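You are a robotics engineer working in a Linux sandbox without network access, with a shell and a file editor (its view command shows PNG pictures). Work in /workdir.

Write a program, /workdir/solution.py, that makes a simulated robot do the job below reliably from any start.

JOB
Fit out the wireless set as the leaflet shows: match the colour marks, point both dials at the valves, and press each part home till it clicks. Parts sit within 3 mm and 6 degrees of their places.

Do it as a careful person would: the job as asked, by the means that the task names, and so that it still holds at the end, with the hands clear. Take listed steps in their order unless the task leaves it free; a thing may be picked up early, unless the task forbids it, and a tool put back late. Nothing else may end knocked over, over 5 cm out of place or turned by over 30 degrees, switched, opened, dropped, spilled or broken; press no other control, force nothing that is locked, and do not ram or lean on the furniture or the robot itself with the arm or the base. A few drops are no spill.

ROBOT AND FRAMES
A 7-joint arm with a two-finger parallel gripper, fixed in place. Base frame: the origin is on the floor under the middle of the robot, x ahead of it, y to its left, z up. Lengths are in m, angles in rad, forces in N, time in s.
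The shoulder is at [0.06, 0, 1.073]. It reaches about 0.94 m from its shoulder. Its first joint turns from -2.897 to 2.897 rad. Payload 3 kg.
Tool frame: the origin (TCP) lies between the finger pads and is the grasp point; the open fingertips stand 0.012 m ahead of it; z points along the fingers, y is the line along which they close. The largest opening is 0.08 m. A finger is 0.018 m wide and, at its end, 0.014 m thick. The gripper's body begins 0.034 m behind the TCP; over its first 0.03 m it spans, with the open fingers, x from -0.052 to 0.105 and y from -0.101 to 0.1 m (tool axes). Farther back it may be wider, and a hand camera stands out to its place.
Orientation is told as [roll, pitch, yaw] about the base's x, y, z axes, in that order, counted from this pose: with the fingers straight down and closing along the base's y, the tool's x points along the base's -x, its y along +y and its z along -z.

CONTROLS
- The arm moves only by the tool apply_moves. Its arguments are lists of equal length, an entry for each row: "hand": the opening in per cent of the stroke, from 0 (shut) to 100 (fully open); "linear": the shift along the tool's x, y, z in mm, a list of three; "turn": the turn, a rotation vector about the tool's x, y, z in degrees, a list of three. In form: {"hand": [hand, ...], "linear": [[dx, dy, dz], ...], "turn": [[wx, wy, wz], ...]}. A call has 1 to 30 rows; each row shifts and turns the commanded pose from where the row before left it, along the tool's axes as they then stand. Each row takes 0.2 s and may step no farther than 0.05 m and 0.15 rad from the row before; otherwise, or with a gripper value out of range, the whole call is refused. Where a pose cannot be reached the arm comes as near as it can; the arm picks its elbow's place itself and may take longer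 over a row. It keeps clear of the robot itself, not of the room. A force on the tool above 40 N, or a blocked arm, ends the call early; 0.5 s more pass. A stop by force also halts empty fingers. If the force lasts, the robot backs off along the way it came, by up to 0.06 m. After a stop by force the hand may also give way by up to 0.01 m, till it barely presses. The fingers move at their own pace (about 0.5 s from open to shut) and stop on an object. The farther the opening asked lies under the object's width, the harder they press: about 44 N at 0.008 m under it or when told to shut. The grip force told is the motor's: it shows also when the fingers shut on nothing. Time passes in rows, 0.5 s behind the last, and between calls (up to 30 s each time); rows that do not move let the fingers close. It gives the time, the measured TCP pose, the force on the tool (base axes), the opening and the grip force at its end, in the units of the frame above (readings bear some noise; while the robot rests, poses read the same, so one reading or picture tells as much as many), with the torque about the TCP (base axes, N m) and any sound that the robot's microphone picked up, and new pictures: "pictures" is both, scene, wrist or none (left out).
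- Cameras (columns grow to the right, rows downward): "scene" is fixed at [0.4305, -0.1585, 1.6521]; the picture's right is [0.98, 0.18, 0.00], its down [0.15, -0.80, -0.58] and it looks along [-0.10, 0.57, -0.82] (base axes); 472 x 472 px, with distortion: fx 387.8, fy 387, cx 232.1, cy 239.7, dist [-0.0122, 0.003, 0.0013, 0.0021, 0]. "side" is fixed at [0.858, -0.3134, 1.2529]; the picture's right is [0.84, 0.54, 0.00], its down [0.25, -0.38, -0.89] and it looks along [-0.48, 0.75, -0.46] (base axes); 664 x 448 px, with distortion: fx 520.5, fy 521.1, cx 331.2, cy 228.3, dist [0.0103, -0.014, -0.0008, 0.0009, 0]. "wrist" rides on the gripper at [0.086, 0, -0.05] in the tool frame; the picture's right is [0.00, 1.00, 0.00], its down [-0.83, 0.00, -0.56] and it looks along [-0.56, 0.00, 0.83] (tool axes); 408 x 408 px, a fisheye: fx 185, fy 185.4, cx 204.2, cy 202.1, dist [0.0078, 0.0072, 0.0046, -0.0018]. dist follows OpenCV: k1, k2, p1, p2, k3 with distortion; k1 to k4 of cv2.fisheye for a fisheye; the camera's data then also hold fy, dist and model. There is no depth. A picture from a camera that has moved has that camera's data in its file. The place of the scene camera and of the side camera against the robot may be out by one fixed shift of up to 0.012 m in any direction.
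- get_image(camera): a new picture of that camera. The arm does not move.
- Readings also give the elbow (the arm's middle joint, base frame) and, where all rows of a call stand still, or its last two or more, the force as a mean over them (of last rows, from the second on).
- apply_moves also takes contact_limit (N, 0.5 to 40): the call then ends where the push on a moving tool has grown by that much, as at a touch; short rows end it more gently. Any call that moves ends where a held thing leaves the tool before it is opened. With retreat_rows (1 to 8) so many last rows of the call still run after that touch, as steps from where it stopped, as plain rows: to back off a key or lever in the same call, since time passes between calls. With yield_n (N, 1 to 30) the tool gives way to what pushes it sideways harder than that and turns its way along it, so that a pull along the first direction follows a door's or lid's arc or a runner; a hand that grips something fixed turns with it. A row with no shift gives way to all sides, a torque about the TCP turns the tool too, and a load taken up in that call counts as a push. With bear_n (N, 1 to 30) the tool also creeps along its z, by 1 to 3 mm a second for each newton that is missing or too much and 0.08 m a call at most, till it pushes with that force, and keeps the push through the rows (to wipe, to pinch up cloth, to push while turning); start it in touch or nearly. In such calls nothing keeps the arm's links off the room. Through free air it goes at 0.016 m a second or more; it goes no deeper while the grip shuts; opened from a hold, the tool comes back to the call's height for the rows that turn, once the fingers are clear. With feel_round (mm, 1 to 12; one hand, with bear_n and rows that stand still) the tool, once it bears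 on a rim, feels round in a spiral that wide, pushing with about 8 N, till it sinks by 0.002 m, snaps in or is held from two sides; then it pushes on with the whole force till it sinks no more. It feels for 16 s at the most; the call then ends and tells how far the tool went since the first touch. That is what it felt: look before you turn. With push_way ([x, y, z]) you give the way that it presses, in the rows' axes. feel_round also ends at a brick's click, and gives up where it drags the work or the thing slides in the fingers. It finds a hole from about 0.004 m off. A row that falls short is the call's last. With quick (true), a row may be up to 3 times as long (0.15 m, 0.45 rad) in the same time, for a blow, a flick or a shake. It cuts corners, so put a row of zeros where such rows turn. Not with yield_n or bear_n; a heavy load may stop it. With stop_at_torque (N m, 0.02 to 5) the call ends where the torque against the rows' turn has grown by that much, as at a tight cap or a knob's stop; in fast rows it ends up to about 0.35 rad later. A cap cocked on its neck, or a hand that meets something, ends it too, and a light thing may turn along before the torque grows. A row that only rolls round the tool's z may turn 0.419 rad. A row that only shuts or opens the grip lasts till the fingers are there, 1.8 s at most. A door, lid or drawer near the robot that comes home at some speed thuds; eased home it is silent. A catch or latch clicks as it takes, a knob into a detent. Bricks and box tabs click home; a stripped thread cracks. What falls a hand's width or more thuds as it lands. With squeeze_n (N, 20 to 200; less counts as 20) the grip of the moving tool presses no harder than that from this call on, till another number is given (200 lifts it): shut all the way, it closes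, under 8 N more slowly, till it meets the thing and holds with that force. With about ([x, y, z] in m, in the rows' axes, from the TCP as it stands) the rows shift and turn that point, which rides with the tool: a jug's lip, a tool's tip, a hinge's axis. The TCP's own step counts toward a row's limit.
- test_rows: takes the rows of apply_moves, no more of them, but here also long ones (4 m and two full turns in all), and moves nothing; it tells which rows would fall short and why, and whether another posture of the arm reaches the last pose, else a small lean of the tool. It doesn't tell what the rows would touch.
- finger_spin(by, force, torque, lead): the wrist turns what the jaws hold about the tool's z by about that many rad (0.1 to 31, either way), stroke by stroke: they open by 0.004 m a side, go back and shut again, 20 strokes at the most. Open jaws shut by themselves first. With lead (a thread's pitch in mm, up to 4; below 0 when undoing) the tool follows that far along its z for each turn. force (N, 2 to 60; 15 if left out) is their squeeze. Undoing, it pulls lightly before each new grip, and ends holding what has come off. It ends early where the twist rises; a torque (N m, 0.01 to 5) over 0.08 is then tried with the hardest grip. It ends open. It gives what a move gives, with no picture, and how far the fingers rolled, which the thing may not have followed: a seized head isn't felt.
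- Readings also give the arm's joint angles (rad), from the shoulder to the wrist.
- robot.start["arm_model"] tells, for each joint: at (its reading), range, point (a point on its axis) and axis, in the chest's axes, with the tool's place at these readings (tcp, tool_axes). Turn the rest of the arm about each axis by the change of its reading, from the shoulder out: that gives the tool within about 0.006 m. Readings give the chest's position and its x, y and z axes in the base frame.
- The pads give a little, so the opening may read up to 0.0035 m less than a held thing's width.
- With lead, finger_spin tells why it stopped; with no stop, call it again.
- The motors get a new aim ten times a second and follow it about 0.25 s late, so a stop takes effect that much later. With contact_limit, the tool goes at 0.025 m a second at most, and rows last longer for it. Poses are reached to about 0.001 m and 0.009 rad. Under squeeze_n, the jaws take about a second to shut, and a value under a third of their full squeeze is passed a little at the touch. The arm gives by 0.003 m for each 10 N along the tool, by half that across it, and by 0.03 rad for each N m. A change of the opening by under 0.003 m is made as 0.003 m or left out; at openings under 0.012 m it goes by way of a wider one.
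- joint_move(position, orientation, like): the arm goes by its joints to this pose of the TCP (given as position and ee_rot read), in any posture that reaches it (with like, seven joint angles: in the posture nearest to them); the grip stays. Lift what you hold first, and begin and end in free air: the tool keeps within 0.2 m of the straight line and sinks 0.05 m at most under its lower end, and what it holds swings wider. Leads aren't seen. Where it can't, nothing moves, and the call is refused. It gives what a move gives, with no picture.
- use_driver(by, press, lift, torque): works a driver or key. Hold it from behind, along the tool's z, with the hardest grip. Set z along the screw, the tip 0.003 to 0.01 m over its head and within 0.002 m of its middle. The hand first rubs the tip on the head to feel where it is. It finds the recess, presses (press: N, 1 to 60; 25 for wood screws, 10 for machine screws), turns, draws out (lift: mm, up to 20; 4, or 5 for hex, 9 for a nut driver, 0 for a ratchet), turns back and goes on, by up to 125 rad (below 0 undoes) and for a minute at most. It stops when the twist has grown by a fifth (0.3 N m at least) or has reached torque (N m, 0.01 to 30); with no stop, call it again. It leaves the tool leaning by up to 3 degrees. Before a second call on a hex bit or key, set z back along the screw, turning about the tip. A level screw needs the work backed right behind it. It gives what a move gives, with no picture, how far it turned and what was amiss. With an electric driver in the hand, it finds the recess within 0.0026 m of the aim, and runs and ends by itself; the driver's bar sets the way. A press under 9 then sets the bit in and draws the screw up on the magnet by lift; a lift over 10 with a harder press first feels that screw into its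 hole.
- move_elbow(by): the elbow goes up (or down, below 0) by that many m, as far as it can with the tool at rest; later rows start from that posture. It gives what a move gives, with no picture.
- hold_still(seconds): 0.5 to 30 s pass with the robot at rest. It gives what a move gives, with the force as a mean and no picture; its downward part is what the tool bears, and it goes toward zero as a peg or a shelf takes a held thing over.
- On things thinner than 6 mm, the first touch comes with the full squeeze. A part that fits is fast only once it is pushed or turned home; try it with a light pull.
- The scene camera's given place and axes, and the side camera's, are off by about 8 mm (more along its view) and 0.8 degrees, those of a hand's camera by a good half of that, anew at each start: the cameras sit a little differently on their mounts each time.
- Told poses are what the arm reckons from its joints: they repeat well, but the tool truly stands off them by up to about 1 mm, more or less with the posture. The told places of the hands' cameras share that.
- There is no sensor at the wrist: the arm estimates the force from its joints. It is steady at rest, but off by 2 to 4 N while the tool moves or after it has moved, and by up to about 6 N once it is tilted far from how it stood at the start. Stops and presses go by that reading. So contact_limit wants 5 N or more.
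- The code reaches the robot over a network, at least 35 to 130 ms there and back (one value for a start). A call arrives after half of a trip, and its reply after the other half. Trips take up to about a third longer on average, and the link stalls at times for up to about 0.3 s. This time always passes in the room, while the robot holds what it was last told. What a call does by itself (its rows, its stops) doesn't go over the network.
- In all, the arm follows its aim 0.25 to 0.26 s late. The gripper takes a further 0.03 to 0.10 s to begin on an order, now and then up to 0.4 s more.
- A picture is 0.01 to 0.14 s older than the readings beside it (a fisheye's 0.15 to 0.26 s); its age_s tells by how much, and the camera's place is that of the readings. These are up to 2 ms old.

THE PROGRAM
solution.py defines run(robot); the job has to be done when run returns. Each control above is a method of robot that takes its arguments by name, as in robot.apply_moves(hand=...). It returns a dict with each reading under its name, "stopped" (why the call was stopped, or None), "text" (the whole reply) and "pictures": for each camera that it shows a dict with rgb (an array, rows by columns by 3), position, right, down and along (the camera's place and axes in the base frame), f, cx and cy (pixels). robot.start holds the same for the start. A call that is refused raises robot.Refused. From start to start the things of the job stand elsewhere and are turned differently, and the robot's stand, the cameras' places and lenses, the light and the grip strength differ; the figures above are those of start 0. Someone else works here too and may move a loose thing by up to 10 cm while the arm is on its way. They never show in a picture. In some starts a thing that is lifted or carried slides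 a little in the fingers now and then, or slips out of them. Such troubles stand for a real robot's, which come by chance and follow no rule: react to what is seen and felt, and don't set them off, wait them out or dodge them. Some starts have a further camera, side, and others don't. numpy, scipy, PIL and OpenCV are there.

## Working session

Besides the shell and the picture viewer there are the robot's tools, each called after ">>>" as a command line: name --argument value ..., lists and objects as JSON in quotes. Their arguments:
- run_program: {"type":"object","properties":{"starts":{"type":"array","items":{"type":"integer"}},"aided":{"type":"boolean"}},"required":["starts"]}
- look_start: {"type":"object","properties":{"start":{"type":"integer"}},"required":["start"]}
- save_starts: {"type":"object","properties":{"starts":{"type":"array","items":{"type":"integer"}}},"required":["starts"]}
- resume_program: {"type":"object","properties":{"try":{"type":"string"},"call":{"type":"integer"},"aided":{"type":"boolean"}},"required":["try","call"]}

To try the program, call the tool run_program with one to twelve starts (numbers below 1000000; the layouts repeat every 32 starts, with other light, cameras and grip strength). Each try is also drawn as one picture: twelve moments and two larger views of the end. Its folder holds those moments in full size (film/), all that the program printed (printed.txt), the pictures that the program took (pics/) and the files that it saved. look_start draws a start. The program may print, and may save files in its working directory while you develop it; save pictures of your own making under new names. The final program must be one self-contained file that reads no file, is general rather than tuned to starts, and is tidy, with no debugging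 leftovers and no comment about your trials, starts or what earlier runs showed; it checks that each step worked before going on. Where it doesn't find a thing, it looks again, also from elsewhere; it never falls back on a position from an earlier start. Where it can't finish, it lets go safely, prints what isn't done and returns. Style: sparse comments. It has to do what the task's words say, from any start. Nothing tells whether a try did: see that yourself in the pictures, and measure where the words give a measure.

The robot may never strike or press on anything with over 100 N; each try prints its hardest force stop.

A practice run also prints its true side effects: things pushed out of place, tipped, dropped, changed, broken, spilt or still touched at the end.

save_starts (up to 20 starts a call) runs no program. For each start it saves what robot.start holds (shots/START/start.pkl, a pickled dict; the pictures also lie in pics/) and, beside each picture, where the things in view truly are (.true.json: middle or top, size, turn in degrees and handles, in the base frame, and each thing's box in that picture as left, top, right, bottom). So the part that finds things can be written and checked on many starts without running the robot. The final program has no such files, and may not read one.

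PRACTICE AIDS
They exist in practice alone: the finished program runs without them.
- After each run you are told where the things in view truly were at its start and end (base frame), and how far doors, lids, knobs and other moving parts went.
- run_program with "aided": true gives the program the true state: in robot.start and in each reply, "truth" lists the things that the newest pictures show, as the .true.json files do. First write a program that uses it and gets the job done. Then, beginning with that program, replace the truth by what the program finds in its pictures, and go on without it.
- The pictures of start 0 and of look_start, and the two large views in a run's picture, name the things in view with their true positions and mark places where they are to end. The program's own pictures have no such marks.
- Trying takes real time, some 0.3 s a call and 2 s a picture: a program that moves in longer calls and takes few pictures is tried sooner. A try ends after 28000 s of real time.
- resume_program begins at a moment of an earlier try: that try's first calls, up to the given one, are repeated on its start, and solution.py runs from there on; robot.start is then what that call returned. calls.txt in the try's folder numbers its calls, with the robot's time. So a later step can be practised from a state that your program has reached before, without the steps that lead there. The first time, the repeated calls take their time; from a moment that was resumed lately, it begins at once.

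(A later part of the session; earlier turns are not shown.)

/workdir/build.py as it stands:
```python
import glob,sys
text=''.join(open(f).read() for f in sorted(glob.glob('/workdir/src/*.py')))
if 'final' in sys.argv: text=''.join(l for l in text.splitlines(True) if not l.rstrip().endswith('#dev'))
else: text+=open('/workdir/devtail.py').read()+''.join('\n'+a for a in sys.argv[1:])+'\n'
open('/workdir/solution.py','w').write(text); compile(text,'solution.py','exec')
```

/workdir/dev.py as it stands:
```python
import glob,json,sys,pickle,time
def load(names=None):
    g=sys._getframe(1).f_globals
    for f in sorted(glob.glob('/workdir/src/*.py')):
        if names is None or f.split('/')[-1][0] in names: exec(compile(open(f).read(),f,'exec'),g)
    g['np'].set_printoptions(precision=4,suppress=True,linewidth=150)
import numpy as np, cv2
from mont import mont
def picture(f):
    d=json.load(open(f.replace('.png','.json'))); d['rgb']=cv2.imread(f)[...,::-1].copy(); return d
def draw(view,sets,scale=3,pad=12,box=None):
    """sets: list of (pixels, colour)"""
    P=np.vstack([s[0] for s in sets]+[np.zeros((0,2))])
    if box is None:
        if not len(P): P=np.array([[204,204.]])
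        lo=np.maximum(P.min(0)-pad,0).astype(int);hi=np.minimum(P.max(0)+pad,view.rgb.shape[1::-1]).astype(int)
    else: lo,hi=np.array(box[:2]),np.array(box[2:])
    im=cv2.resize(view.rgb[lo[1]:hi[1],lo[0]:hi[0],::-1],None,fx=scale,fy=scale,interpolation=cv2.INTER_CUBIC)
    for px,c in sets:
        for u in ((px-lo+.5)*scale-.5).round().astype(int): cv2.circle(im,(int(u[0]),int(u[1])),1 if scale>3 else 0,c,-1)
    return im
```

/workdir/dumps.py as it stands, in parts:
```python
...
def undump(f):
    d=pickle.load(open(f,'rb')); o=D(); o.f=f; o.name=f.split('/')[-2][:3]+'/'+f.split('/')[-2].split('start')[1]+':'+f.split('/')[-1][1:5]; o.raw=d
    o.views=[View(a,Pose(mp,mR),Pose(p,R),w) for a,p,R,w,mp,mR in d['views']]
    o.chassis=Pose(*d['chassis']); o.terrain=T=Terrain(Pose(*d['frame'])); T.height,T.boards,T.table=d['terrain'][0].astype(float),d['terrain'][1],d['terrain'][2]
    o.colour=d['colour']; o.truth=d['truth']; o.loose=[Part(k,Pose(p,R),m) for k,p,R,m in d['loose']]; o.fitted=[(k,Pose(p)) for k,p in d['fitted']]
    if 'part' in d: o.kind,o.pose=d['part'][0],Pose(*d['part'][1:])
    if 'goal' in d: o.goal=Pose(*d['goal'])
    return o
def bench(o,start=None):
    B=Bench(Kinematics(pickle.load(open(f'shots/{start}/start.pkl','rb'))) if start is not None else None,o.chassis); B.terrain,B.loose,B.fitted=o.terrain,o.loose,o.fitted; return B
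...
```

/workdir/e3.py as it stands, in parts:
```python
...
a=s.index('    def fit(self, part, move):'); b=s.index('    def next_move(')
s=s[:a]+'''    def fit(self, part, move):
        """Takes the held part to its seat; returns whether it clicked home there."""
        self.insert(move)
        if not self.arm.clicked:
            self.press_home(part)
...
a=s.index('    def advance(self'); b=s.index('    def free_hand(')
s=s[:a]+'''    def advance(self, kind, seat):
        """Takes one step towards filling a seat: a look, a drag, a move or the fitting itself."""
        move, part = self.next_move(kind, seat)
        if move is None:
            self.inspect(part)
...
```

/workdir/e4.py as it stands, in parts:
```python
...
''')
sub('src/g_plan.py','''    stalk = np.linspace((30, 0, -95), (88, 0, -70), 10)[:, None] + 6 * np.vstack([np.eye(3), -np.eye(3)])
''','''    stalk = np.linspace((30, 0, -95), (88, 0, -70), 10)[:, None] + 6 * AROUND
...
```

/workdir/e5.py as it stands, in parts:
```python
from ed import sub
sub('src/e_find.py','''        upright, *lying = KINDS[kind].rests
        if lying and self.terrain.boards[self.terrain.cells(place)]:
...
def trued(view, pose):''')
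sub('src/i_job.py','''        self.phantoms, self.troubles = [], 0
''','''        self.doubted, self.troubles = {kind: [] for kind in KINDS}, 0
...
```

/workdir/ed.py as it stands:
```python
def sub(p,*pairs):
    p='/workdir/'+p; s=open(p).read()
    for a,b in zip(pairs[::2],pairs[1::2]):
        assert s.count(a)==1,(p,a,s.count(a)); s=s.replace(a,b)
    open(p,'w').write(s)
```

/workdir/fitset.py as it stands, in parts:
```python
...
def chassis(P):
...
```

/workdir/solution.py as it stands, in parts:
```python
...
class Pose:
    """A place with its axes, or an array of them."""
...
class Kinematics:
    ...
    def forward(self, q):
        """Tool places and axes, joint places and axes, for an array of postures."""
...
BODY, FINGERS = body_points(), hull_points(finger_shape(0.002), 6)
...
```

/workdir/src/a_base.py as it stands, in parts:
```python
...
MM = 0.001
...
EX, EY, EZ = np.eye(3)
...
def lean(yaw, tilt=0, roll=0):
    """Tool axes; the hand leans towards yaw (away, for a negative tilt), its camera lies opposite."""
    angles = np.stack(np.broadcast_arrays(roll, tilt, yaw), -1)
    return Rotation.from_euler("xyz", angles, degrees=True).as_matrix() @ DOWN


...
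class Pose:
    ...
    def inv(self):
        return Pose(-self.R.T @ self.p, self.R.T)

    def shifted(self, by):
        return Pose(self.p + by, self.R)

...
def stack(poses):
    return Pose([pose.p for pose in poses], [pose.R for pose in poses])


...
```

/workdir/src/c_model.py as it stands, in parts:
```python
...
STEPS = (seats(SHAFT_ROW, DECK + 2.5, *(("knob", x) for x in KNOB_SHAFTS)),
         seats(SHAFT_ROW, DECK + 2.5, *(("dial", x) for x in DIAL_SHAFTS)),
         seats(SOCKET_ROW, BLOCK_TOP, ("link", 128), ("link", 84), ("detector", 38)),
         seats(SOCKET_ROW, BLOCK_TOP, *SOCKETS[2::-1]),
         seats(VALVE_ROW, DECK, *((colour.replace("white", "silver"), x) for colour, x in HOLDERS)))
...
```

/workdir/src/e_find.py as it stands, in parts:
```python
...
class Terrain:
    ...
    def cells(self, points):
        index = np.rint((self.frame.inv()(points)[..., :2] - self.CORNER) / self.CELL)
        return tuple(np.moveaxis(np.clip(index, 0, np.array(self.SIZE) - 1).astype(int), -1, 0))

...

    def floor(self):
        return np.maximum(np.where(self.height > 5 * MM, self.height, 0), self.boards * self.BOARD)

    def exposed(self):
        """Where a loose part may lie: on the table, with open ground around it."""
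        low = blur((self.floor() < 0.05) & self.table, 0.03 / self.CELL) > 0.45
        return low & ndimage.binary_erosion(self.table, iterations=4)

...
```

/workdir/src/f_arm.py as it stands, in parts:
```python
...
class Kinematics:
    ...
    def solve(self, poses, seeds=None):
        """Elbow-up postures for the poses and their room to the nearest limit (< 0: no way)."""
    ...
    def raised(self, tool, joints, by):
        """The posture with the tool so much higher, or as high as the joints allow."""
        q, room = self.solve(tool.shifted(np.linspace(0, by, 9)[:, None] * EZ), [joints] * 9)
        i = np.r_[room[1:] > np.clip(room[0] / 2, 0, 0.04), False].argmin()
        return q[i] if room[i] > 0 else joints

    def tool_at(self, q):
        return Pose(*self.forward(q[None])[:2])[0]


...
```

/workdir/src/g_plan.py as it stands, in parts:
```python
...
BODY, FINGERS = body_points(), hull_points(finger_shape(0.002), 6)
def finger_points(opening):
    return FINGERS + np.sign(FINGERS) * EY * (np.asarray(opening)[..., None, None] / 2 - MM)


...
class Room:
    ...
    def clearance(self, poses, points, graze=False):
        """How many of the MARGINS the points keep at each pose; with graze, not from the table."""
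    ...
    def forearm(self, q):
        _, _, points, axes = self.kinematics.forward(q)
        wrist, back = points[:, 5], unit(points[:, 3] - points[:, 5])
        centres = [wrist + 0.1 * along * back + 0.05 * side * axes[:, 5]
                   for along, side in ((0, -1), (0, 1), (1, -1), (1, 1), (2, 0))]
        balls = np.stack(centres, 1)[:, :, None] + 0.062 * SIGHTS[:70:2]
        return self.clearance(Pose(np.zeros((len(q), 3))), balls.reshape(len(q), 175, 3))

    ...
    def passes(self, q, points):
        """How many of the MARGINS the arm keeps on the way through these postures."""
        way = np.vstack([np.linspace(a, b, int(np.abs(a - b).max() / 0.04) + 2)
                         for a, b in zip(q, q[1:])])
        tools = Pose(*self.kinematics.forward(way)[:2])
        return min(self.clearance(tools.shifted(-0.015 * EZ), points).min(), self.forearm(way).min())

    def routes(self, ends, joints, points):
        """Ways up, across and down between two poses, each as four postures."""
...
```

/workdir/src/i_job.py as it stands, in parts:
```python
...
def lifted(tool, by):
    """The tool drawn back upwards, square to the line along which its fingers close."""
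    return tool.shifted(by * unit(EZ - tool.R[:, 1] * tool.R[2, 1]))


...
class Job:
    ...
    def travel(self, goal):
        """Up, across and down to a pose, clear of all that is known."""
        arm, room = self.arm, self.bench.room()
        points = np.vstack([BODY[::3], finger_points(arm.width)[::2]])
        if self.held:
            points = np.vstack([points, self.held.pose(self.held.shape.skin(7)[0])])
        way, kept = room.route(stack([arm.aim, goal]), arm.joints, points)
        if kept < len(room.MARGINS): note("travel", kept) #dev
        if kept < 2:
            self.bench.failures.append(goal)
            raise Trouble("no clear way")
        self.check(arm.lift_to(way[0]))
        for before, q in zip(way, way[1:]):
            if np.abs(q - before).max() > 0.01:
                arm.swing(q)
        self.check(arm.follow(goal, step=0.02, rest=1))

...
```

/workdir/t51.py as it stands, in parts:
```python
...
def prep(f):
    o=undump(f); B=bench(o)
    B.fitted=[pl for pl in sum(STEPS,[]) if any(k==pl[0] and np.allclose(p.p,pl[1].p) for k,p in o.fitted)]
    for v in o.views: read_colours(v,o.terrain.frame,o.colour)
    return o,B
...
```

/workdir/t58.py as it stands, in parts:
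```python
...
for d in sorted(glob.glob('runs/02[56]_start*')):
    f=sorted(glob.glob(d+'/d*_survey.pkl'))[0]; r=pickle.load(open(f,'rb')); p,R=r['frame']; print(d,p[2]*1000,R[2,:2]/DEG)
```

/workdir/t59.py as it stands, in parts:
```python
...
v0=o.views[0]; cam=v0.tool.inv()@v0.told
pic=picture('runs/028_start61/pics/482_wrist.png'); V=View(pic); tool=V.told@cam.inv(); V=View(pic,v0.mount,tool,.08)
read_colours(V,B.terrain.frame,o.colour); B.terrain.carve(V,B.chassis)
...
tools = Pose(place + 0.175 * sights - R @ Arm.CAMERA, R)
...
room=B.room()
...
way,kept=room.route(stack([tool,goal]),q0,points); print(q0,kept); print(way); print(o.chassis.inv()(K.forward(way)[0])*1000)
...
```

View /workdir/runs/028_start61/film.png

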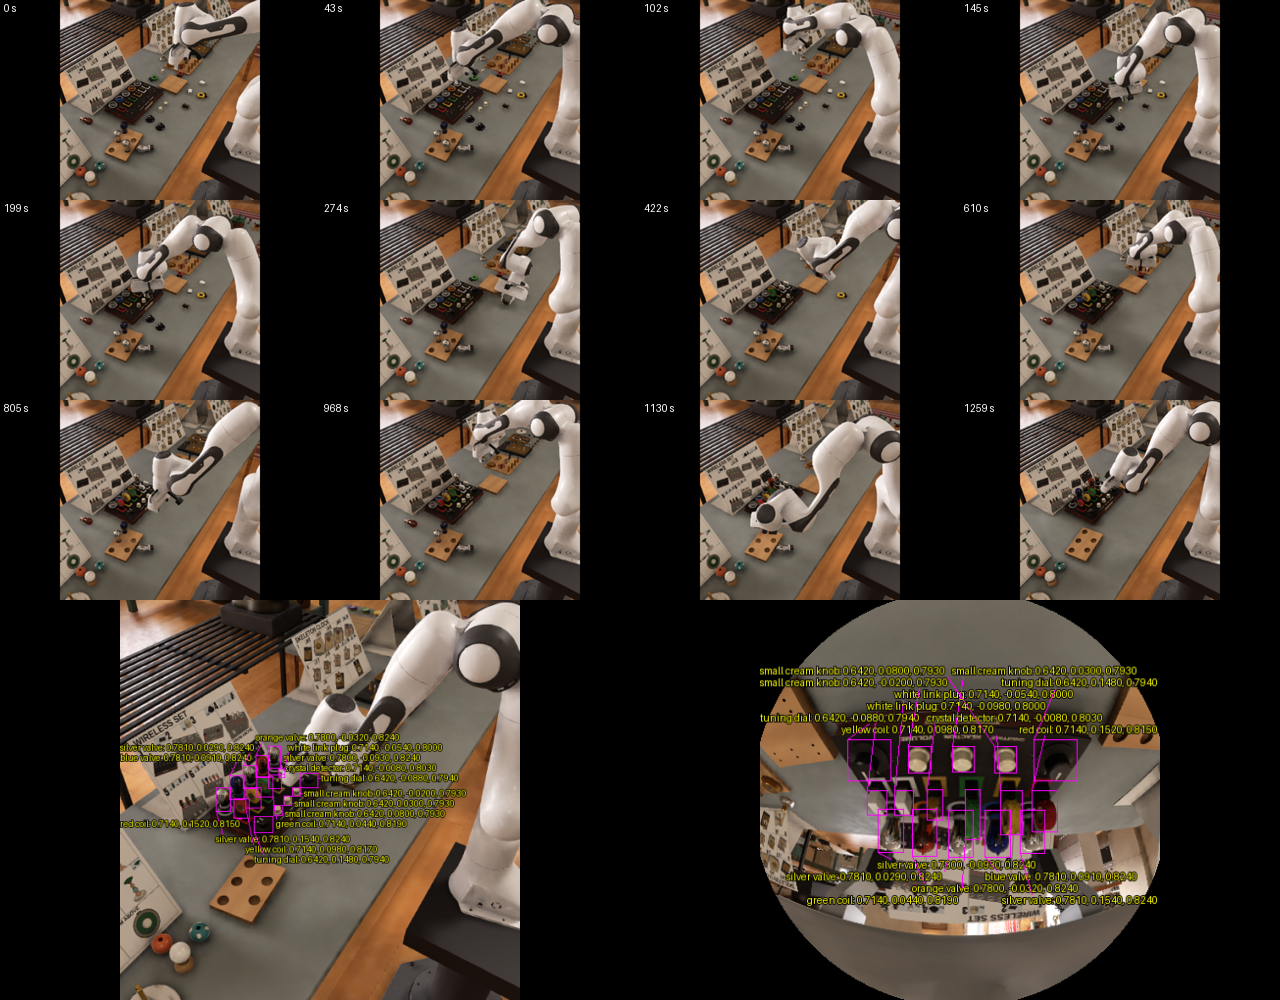

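```bash
cd /workdir && sed -i 's/482_wrist/485_wrist/' t59.py && python3 t59.py
```

```text
164 3.0 150.0 -20.0 inf [ 0.01 -0.04 -0.04]
74 1.0 180.0 20.0 1.0808212536715698
[ 0.61  0.63 -0.    1.53 -0.    0.99 -0.44] 5
[[ 0.61  0.63 -0.    1.53 -0.    0.99 -0.44]
 [ 0.61  0.07 -0.    2.38 -0.01  0.69 -0.43]
 [ 0.43  0.2  -0.02  2.51 -0.9   0.17 -1.86]
 [ 0.51  1.1   0.    0.96 -0.24  0.79 -2.49]]
[[-374.24  -72.6   189.52]
 [-256.71 -240.25  189.52]
 [-204.09 -208.01  124.36]
 [-364.44   94.1   124.36]]
[5 6 6 6 6 6 6 6 6] [6 6 6 6 6 6 6 6 6]
[[-374. -362. -350. -336. -322. -306. -291. -274. -257.]
 [ -73.  -89. -108. -127. -148. -169. -192. -216. -240.]
 [ 190.  193.  195.  197.  197.  197.  196.  193.  190.]]
[6 6 6 6 6 6 6 6 6] [6 6 6 6 6 6 6 6 6]
[[-257. -244. -233. -224. -217. -212. -208. -206. -204.]
 [-240. -227. -216. -207. -201. -198. -198. -201. -208.]
 [ 190.  181.  173.  166.  158.  150.  142.  133.  124.]]
[6 6 6 6 6 6 5 5 6] [6 6 6 6 6 6 6 6 6]
[[-204. -223. -242. -262. -282. -303. -324. -344. -364.]
 [-208. -145.  -88.  -39.    2.   36.   63.   82.   94.]
 [ 124.  130.  134.  137.  137.  136.  134.  129.  124.]]
[[0.06 0.   1.07]
 [0.06 0.   1.07]
 [0.31 0.14 1.22]
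 [0.34 0.16 1.14]
 [0.67 0.34 1.04]
 [0.67 0.34 1.04]
 [0.77 0.39 0.96]]
```

```bash
cd /workdir && grep get_image runs/028_start61/calls.txt | awk '$1>440 && $1<530 {printf "%s ",$1}'; echo; ls runs/028_start61/pics | grep png | awk -F_ '$1>440 && $1<535 {printf "%s ",$1}'; echo; grep -c refused runs/028_start61/log.txt; grep refused runs/028_start61/log.txt; sed -n '/^ 475/,/^ 518/p' runs/028_start61/log.txt
```

```text
442 447 450 455 465 482 491 494 497 500 503 506 509 512 515 518 523 526 
451 454 459 469 485 488 493 496 501 512 530 
0
 475 1763 PLAN stage orange [-287.  113.   19.] -> [-408. -312.] c5.7 (az-89 ln20 cam+20) (az-180 ln20 cam+20)
 486 1806   >> the force on the tool passed its limit at 40 N (the readings are from after the stop); the commanded pose is now the measured one [] [-1.6  0.6 -0.6] w 79.9
 486 1806 TROUBLE the force on the tool passed its limit at 40 N (the readings are from after the stop); the commanded pose is now the measured one
 518 1850 relocate 0.81 [ 0.  -0.1  0. ] [ 0. -0.  0.]
```

```bash
cd /workdir && for n in 451 454 459 469 485 488 493 496 501; do python3 -c "
import json;d=json.load(open('runs/028_start61/pics/${n}_wrist.json'));print($n,{k:(v if not isinstance(v,list) else [round(x,3) for x in v]) for k,v in d.items() if k in ('position','along','clock','time','call','age_s')}, list(d) if $n==451 else '')"; done; ls runs/028_start61/pics | grep -c png; grep -c get_image runs/028_start61/calls.txt; python3 - <<'E'
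from dumps import *
for f in ('d0442_inspect','d0450_inspect','d0455_recheck','d0465_align','d0526_inspect'):
    o=undump('/workdir/runs/028_start61/'+f+'.pkl'); print(f,[np.round(v.told.p,3).tolist() for v in o.views])
E
```

```text
451 {'position': [0.447, -0.384, 0.924], 'along': [-0.282, -0.487, -0.826], 'age_s': 0.214} ['position', 'right', 'down', 'along', 'f', 'cx', 'cy', 'fy', 'dist', 'model', 'age_s']
454 {'position': [0.536, -0.384, 0.899], 'along': [-0.282, -0.488, -0.826], 'age_s': 0.212} 
459 {'position': [0.412, -0.478, 0.798], 'along': [0.316, 0.842, -0.437], 'age_s': 0.229} 
469 {'position': [0.714, 0.159, 0.956], 'along': [-0.002, -0.43, -0.903], 'age_s': 0.2} 
485 {'position': [0.595, 0.329, 0.982], 'along': [0.282, 0.484, -0.829], 'age_s': 0.228} 
488 {'position': [0.505, 0.328, 0.957], 'along': [0.282, 0.484, -0.829], 'age_s': 0.204} 
493 {'position': [0.518, 0.351, 0.982], 'along': [0.563, 0.0, -0.827], 'age_s': 0.212} 
496 {'position': [0.429, 0.351, 0.956], 'along': [0.563, 0.001, -0.827], 'age_s': 0.221} 
501 {'position': [0.6, 0.382, 0.902], 'along': [-0.527, -0.196, -0.827], 'age_s': 0.204} 
116
113
d0442_inspect [[0.595, 0.328, 0.982], [0.505, 0.328, 0.957]]
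d0450_inspect [[0.518, 0.351, 0.982], [0.429, 0.351, 0.956]]
d0455_recheck [[0.6, 0.382, 0.902]]
d0465_align [[0.693, -0.096, 0.918]]
d0526_inspect [[0.823, 0.315, 0.936], [0.778, 0.236, 0.911]]
```

```bash
cd /workdir && sed -i 's/485_wrist/530_wrist/' t59.py && python3 t59.py
```

```text
144 3.0 0.0 -20.0 0.8596156097336919 [-0.  0. -0.]
74 1.0 180.0 20.0 1.0808212536715698
[ 0.41  1.   -0.    1.08 -0.19  0.75  0.52] 6
[[ 0.41  0.9   0.    1.06 -0.18  0.87  0.5 ]
 [ 0.41  0.7   0.    1.06 -0.18  0.87  0.5 ]
 [ 0.51  0.76  0.    0.95 -0.21  0.93 -2.53]
 [ 0.51  0.96  0.    0.95 -0.21  0.93 -2.53]]
[[-286.38  121.58  224.35]
 [-288.34  126.1   392.11]
 [-366.79   98.25  393.74]
 [-364.44   94.1   224.36]]
[6 6 6 6 6 6 6 6 6] [6 6 6 6 6 6 6 6 6]
[[-286. -287. -288. -289. -289. -289. -289. -289. -288.]
 [ 122.  124.  126.  127.  128.  128.  128.  127.  126.]
 [ 224.  245.  266.  287.  308.  329.  350.  371.  392.]]
[6 6 6 6 6 6 6 6 6] [6 6 6 6 6 6 6 6 6]
[[-288. -298. -308. -318. -328. -338. -348. -357. -367.]
 [ 126.  123.  120.  117.  113.  110.  106.  102.   98.]
 [ 392.  392.  393.  393.  393.  393.  393.  394.  394.]]
[6 6 6 6 6 6 6 6 6] [6 6 6 6 6 6 6 6 6]
[[-367. -367. -368. -368. -368. -367. -367. -366. -364.]
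 [  98.   99.  100.  100.  100.   99.   98.   96.   94.]
 [ 394.  373.  351.  330.  309.  288.  267.  245.  224.]]
[[0.06 0.   1.07]
 [0.06 0.   1.07]
 [0.29 0.13 1.25]
 [0.33 0.15 1.19]
 [0.67 0.34 1.13]
 [0.67 0.34 1.13]
 [0.77 0.39 1.06]]
```

View /workdir/v/a.png

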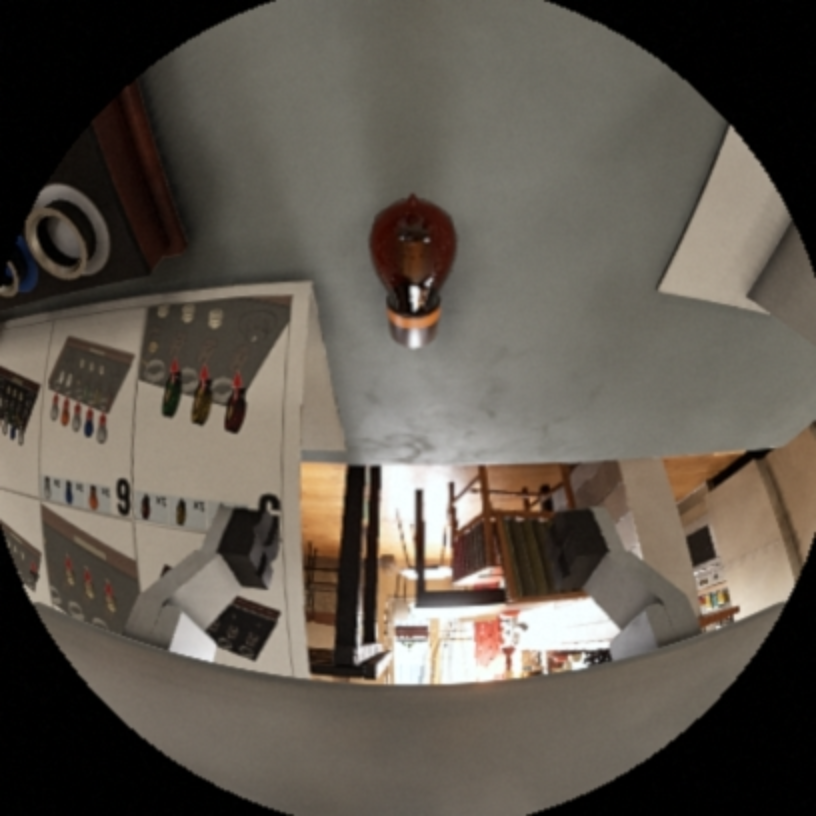

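```bash
cd /workdir && cat >> t59.py <<'E'
H=room.height; im=cv2.applyColorMap(np.uint8(np.clip(H.T[::-1]/.32*255,0,255)),cv2.COLORMAP_JET)
for T_,c in ((Pose(*K.forward(way[3:])[:2])[0],(255,255,255)),):
    P=(room.onto@T_)(BODY)/room.cell
    for x,y,z in P: cv2.circle(im,(int(x),H.shape[1]-1-int(y)),0,c,-1)
    print('low body',P[:,2].min()*room.cell)
cv2.imwrite('v/a.png',cv2.resize(im[:,:500],None,fx=2,fy=2,interpolation=0))
print(o.chassis.p,o.chassis.R)
E
python3 t59.py | tail -5
cat > /tmp/look.py <<'E'
def run(robot):
    print(robot.start['text'][:1500])
    for c in ('scene','side','wrist'):
        try: robot.get_image(camera=c)
        except Exception as e: print(e)
E
cp /tmp/look.py solution.py
```

```text
 [0.77 0.39 1.06]]
low body 0.2485177187062367
[0.71 0.03 0.74] [[-0.  1. -0.]
 [-1. -0.  0.]
 [ 0.  0.  1.]]
```

View /workdir/v/a.png

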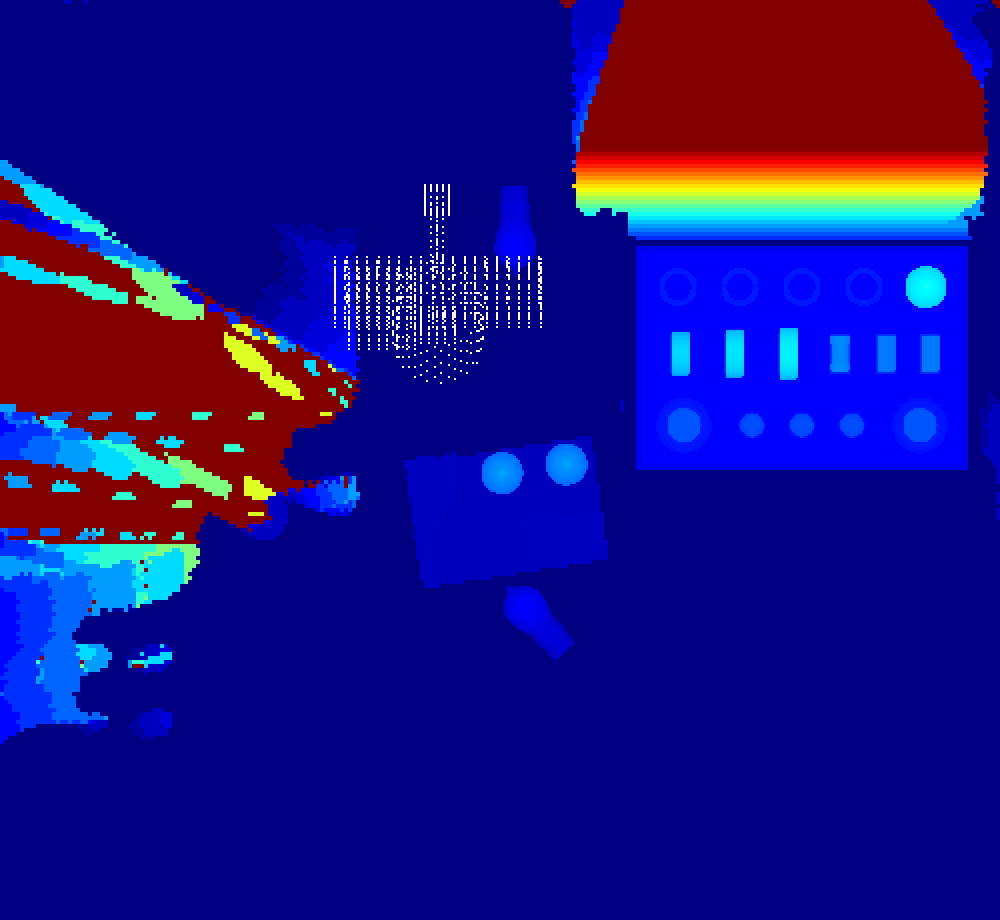

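>>> resume_program --try "028_start61" --call 486 --aided true

```text
start 61: the program ran to its end; ended at 785 s after 3 calls; force stops 1, the hardest at 40 N; side effects: none; picture: runs/030_start61/film.png
truly, at the start (base frame, m): silver valve middle [0.518, 0.352, 0.791], turned -82.0 degrees; blue valve middle [0.603, 0.265, 0.791], turned -82.0 degrees; silver valve middle [0.594, 0.33, 0.791], turned -82.0 degrees; orange valve middle [0.837, 0.317, 0.758], turned -71.0 degrees; silver valve middle [0.449, 0.296, 0.758], turned 141.0 degrees; red coil middle [0.612, -0.373, 0.748], turned -17.0 degrees; yellow coil middle [0.376, -0.252, 0.748], turned -137.0 degrees; green coil middle [0.749, -0.233, 0.748], turned 64.0 degrees; crystal detector middle [0.424, -0.1, 0.748], turned 89.0 degrees; white link plug middle [0.47, -0.244, 0.748], turned 22.0 degrees; white link plug middle [0.434, -0.382, 0.748], turned -100.0 degrees; tuning dial middle [0.547, 0.102, 0.752], turned -76.0 degrees; tuning dial middle [0.466, 0.122, 0.752], turned -82.0 degrees; small cream knob middle [0.539, 0.003, 0.75], turned 7.0 degrees; small cream knob middle [0.536, -0.055, 0.75], turned -37.0 degrees; small cream knob middle [0.74, -0.351, 0.75], turned -12.0 degrees
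truly, at the end (base frame, m): silver valve middle [0.78, -0.093, 0.824], turned 80.0 degrees; blue valve middle [0.603, 0.265, 0.791], turned -82.0 degrees; silver valve middle [0.594, 0.33, 0.791], turned -82.0 degrees; orange valve middle [0.837, 0.317, 0.758], turned -71.0 degrees; silver valve middle [0.449, 0.296, 0.758], turned 141.0 degrees; red coil middle [0.714, 0.152, 0.815], turned -90.0 degrees; yellow coil middle [0.714, 0.098, 0.817], turned 90.0 degrees; green coil middle [0.714, 0.044, 0.819], turned 90.0 degrees; crystal detector middle [0.714, -0.008, 0.803], turned -90.0 degrees; white link plug middle [0.714, -0.098, 0.8], turned -90.0 degrees; white link plug middle [0.714, -0.054, 0.8], turned -90.0 degrees; tuning dial middle [0.642, -0.088, 0.794], turned -90.0 degrees; tuning dial middle [0.642, 0.148, 0.794], turned -90.0 degrees; small cream knob middle [0.642, -0.02, 0.793], turned -34.0 degrees; small cream knob middle [0.642, 0.03, 0.793], turned 49.0 degrees; small cream knob middle [0.642, 0.08, 0.793], turned -124.0 degrees
clock: 784.3
position: [0.8053, 0.394, 0.9699]
ee_rot: [-0.005, 0.353, 3.14]
ft_force: [-1.6, 0.6, -0.6]
torque: [-0.05, -0.09, 0.04]
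width: 0.0799
gripper_force: 0.0
joint angles: [0.482, 0.965, 0.059, 0.935, -0.267, 0.944, -2.506]
elbow: [0.3291, 0.147, 1.1849]
chest position: [-0.0002, 0.0, 1.0731]
chest axes: [[1.0, 0.0, 0.0], [0.0, 1.0, 0.0], [0.0, 0.0, 1.0]]
stops so far: 1, the hardest at 40 N
stopped: the force on the tool passed its limit at 40 N (the readings are from after the stop); the commanded pose is now the measured one
```

```bash
cd /workdir && ls runs/030_start61/pics; python3 - <<'E'
import cv2,glob,numpy as np
fs=sorted(glob.glob('/workdir/runs/030_start61/pics/*.png'))[-3:]
ims=[cv2.imread(f) for f in fs]; ims=[cv2.resize(i,None,fx=640/i.shape[0],fy=640/i.shape[0]) for i in ims]
cv2.imwrite('/workdir/v/a.png',np.hstack(ims)); print(fs)
E
python3 build.py
```

```text
536_scene.json
536_scene.png
537_side.json
537_side.png
538_wrist.json
538_wrist.png
['/workdir/runs/030_start61/pics/536_scene.png', '/workdir/runs/030_start61/pics/537_side.png', '/workdir/runs/030_start61/pics/538_wrist.png']
```

View /workdir/v/a.png

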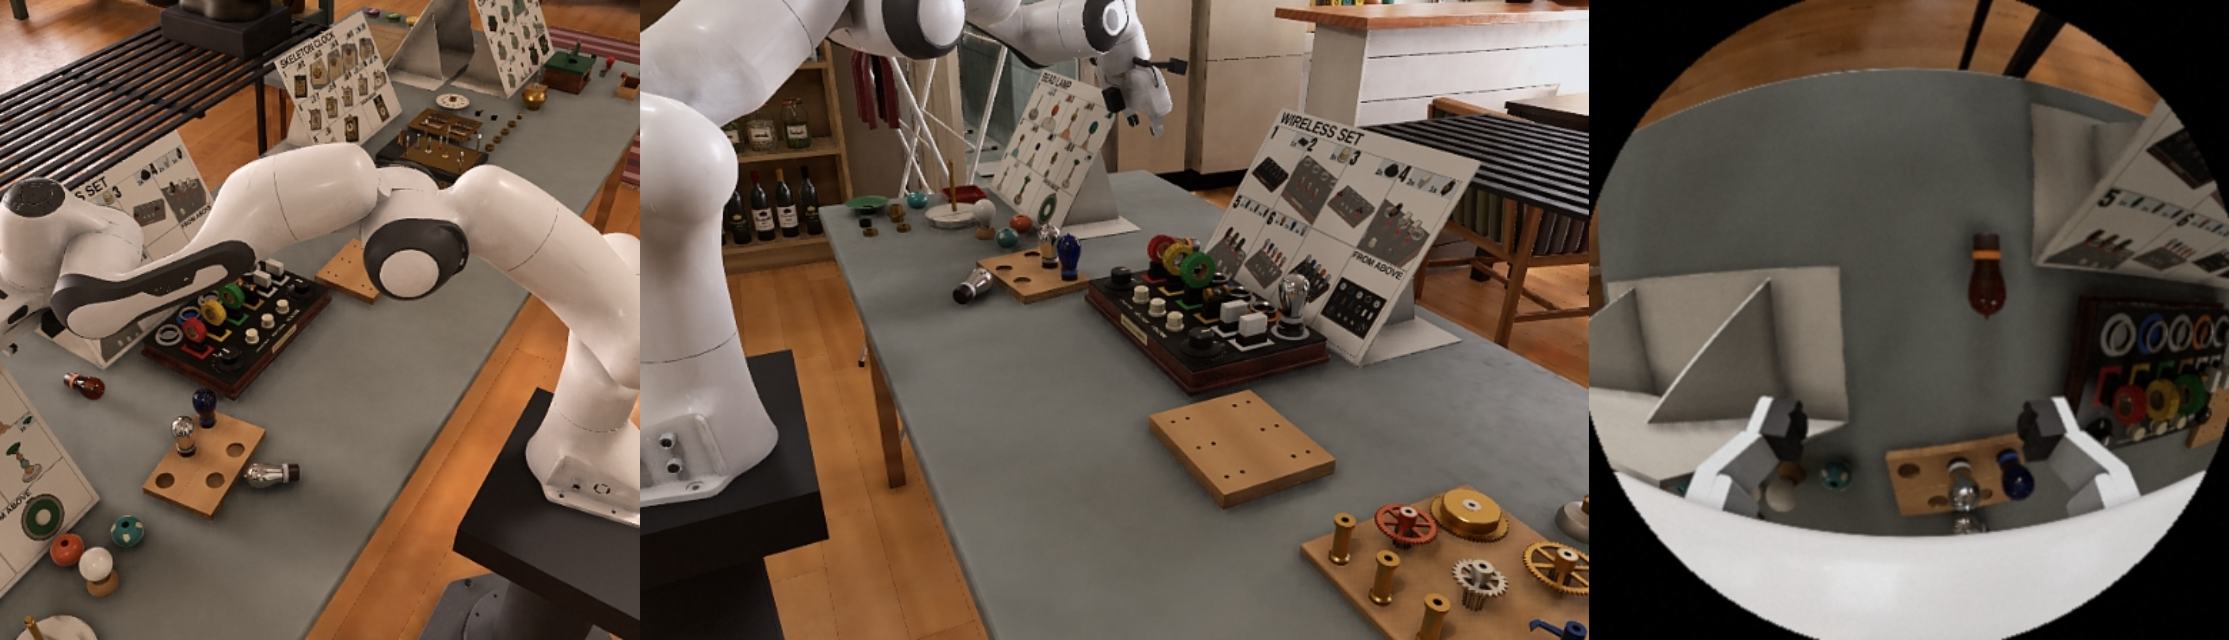

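```bash
cd /workdir && cat > t60.py <<'E'
from t51 import *
np.set_printoptions(precision=2,suppress=True,linewidth=170)
o,B=prep('runs/028_start65/d0789_align.pkl'); K=B.kinematics=bench(o,65).kinematics
B.fitted.append(STEPS[4][0]); room=B.room()
tool=o.views[0].tool.shifted((-.0245+.025)*EZ); q=K.solve(tool[None])[0][0]
tool=lifted(tool,.02); low=tool(np.vstack([BODY,FINGERS]))[:,2].min()-B.chassis.p[2]; print(low,q)
q0=K.raised(tool,q,.16-low); tool=K.tool_at(q0); print(q0,o.chassis.inv()(tool.p))
goal=B.chassis@Pose((0,-.24,.28),lean(90)); pts=np.vstack([BODY[::3],finger_points(.08)[::2]])
for qq in R.routes(stack([tool,goal]),q0,pts) if (R:=room) else ():
    way=np.vstack([np.linspace(a,b,int(np.abs(a-b).max()/0.04)+2) for a,b in zip(qq,qq[1:])]); tools=Pose(*K.forward(way)[:2])
    c=R.clearance(tools.shifted(-.015*EZ),pts); fo=R.forearm(way)
    print(((qq>K.low)&(qq<K.high)).all(1),''.join(map(str,c)),fo.min())
P=(room.onto@tool.shifted(-.015*EZ))(pts); bad=P[:,2]<room.maps[1][room.cells(P)]; print(pts[bad]*1000,o.chassis.inv()(tool(pts[bad]))*1000)
H=room.height; im=cv2.applyColorMap(np.uint8(np.clip(H.T[::-1]/.32*255,0,255)),cv2.COLORMAP_JET)
for x,y,z in P/room.cell: cv2.circle(im,(int(x),H.shape[1]-1-int(y)),0,(255,255,255),-1)
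cv2.imwrite('v/a.png',cv2.resize(im[:,:600],None,fx=2,fy=2,interpolation=0))
E
python3 t60.py
cat > t61.py <<'E'
from dumps import *
import glob
ims=[]
for d in sorted(glob.glob('runs/02[68]_start*'))[::1][:24]:
    f=sorted(glob.glob(d+'/d*_survey.pkl'))[0]; o=undump(f); T=o.terrain
    H=T.floor(); im=cv2.applyColorMap(np.uint8(np.clip(H.T[::-1]/.32*255,0,255)),cv2.COLORMAP_JET)
    for p in o.loose:
        i,j=T.cells(p.middle); cv2.circle(im,(int(i),H.shape[1]-1-int(j)),3,(255,255,255),-1)
    cv2.putText(im,d[-2:],(180,220),0,.5,(255,255,255)); ims.append(im)
cv2.imwrite('v/b.png',np.vstack([np.hstack(ims[i:i+4]) for i in range(0,24,4)]))
E
python3 t61.py
```

```text
0.12693927493157708 [ 1.09  0.91 -0.02  1.33 -0.94  0.61  1.54]
[ 1.09  0.82  0.    1.36 -0.89  0.65  1.47] [-0.13  0.07  0.18]
[ True  True  True  True] 11134555666666666666666666666666666666 6
[ True  True  True  True] 11134555666666666666666666666666666666 6
[ True  True  True  True] 11134555666666666666666666666666666666 6
[ True  True  True  True] 111345566666666666666666666666666666 6
[ True  True  True  True] 13456666666666666666666666666666666666666666666666666666666666666666 6
[ True  True  True  True] 13456666666666666666666666666666666666666666666666666666666666666666 6
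[ True  True  True  True] 13456666666666666666666666666666666666666666666666666666666666666666 6
[ True  True  True  True] 13456666666666666666666666666666666666666666666666666666666666666 6
[ True  True  True  True] 134566666666666666666666666666666666666666666666666666666666666666666666666666 6
[ True  True  True  True] 100006666666666666666666666666666666666666666 6
[ True  True  True  True] 10005666666666666666666666666666666666666666666666666666 6
[ True  True  True  True] 100066666666666666666666666666666666666666666666666666666666666666 6
[[-10.    56.33 -11.  ]
 [-10.    61.   -11.  ]] [[-174.65   96.21  198.07]
 [-178.7    98.53  198.06]]
```

View /workdir/v/b.png

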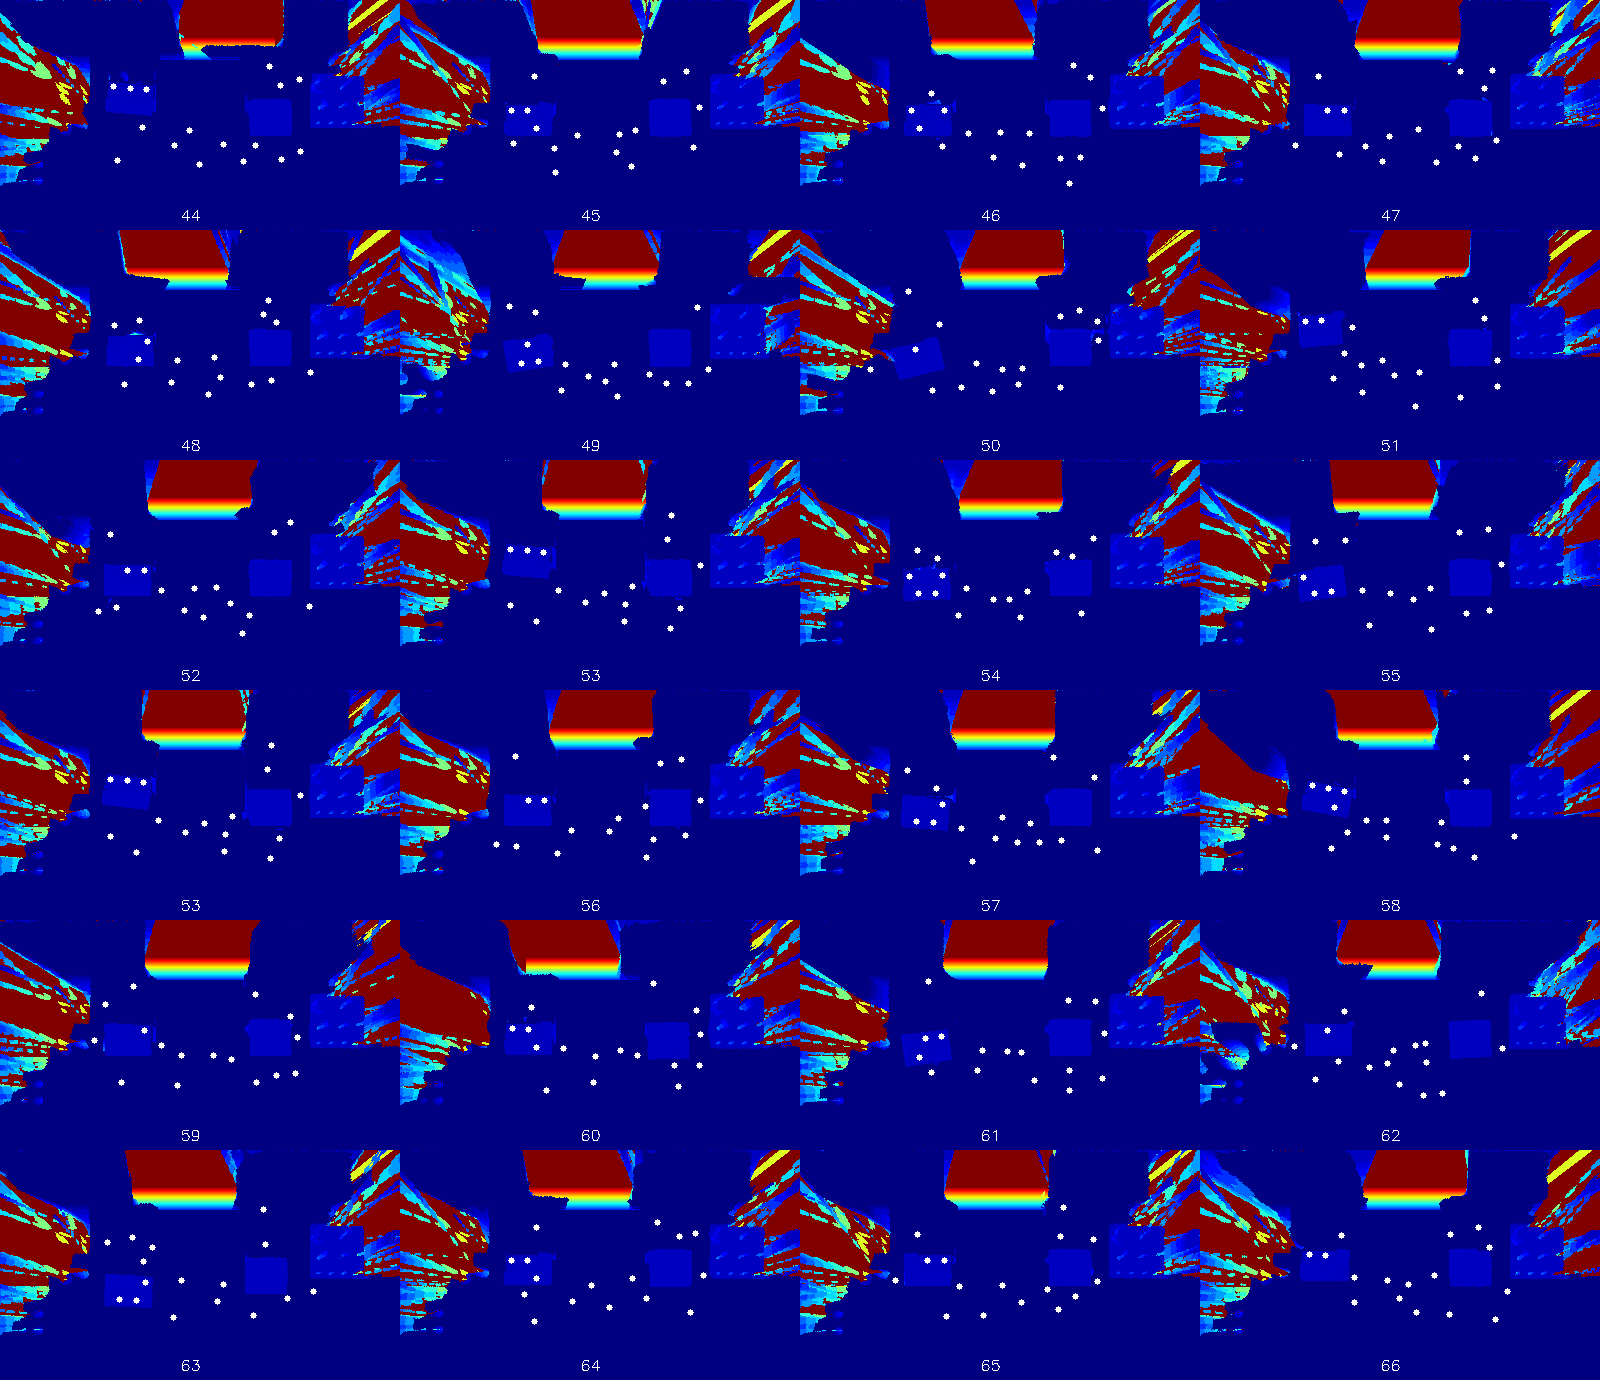

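```bash
cd /workdir && cat >> t60.py <<'E'
i,j=B.terrain.cells(o.chassis(np.array([-.178,.1,0]))); print((B.terrain.height[i-8:i+9,j-5:j+6].T[::-1]*1000).round().astype(int))
E
python3 t60.py | tail -12
```

```text
 [-178.7    98.53  198.06]]
[[  2   2   2   2   2   2   2   2   2   2  54  54  54  54  54  54  54]
 [  2   2   2   2   2   2   2   2   2  42   2   2   2   2   2   2   2]
 [  2   2   2   2   2   2   2   2   2  30   2   2   2   2   2   2   2]
 [  2   2   2   2   2   2   2   2   2   2   2   2   2   2   2   2   2]
 [  2   2   2   2   2   2   2   2 320 320   2   2   2   2   2   2   2]
 [  2   2   2   2   2   2   2   2 320   2   2   2   2   2   2   2   2]
 [  2   2   2   2   2   2   2  10  42   2   2   2   2   2   2   2   2]
 [  2   2   2   2   2   2   2  30  42   2   2   2   2   2   2   2   2]
 [  2   2   2   2   2   2   2  42   2   2   2   2   2   2   2   2   2]
 [  2   2   2   2   2   2   2  42   2   2   2   2   2   2   2   2   2]
 [  2   2   2   2   2   2   2  30   2   2   2   2   2   2   2   2   2]]
```

```bash
cd /workdir && python3 - <<'E'
from ed import sub
sub('src/e_find.py',
"""    def floor(self):
        return np.maximum(np.where(self.height > 5 * MM, self.height, 0), self.boards * self.BOARD)
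""",
'''    def floor(self):
        """The heights without tall specks, and with the room behind cards, which lean back."""
        wide = ndimage.grey_opening(self.height, 3)
        cards = np.logical_or.accumulate((wide > 0.3) & (self.places[..., 1] > -0.04), axis=1)
        height = np.minimum(self.height * (self.height > 5 * MM), np.maximum(wide, 0.09))
        return np.max([height, self.boards * self.BOARD, cards * self.TALL], axis=0)
''')
sub('src/g_plan.py',
"""        return min(self.clearance(tools.shifted(-0.015 * EZ), points).min(), self.forearm(way).min())
""",
"""        kept = np.minimum(self.clearance(tools.shifted(-0.015 * EZ), points), self.forearm(way))
        free = (kept > 1).argmax()
        if free and kept[free:].min() > 1 and (self.onto @ tools[0])(points)[:, 2].min() > 0.15:
            return 1 + 1 / (1 + free)  # high up, it only gets out of a tight spot
        return kept.min()
""")
sub('src/i_job.py',"        if kept < 2:\n","        if kept <= 1:\n")
E
python3 t61.py; python3 t60.py | head -5; python3 t59.py | sed -n 1,8p
```

```text
0.12693927493157708 [ 1.09  0.91 -0.02  1.33 -0.94  0.61  1.54]
[ 1.09  0.82  0.    1.36 -0.89  0.65  1.47] [-0.13  0.07  0.18]
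[ True  True  True  True] 66666666666666666666666666666666666666 6
[ True  True  True  True] 66666666666666666666666666666666666666 6
[ True  True  True  True] 66666666666666666666666666666666666666 6
144 3.0 0.0 -20.0 0.8596156097336919 [-0.  0. -0.]
25 0.0 180.0 0.0 2.397772538253742
[ 0.41  1.   -0.    1.08 -0.19  0.75  0.52] 6
[[ 0.41  0.9   0.    1.06 -0.18  0.87  0.5 ]
 [ 0.39  0.23 -0.    2.16 -0.3   0.44  0.64]
 [ 0.44  0.33  0.    1.92  0.    0.9  -2.71]
 [ 0.44  0.74 -0.    1.25  0.    1.15 -2.71]]
[[-286.38  121.58  224.35]
```

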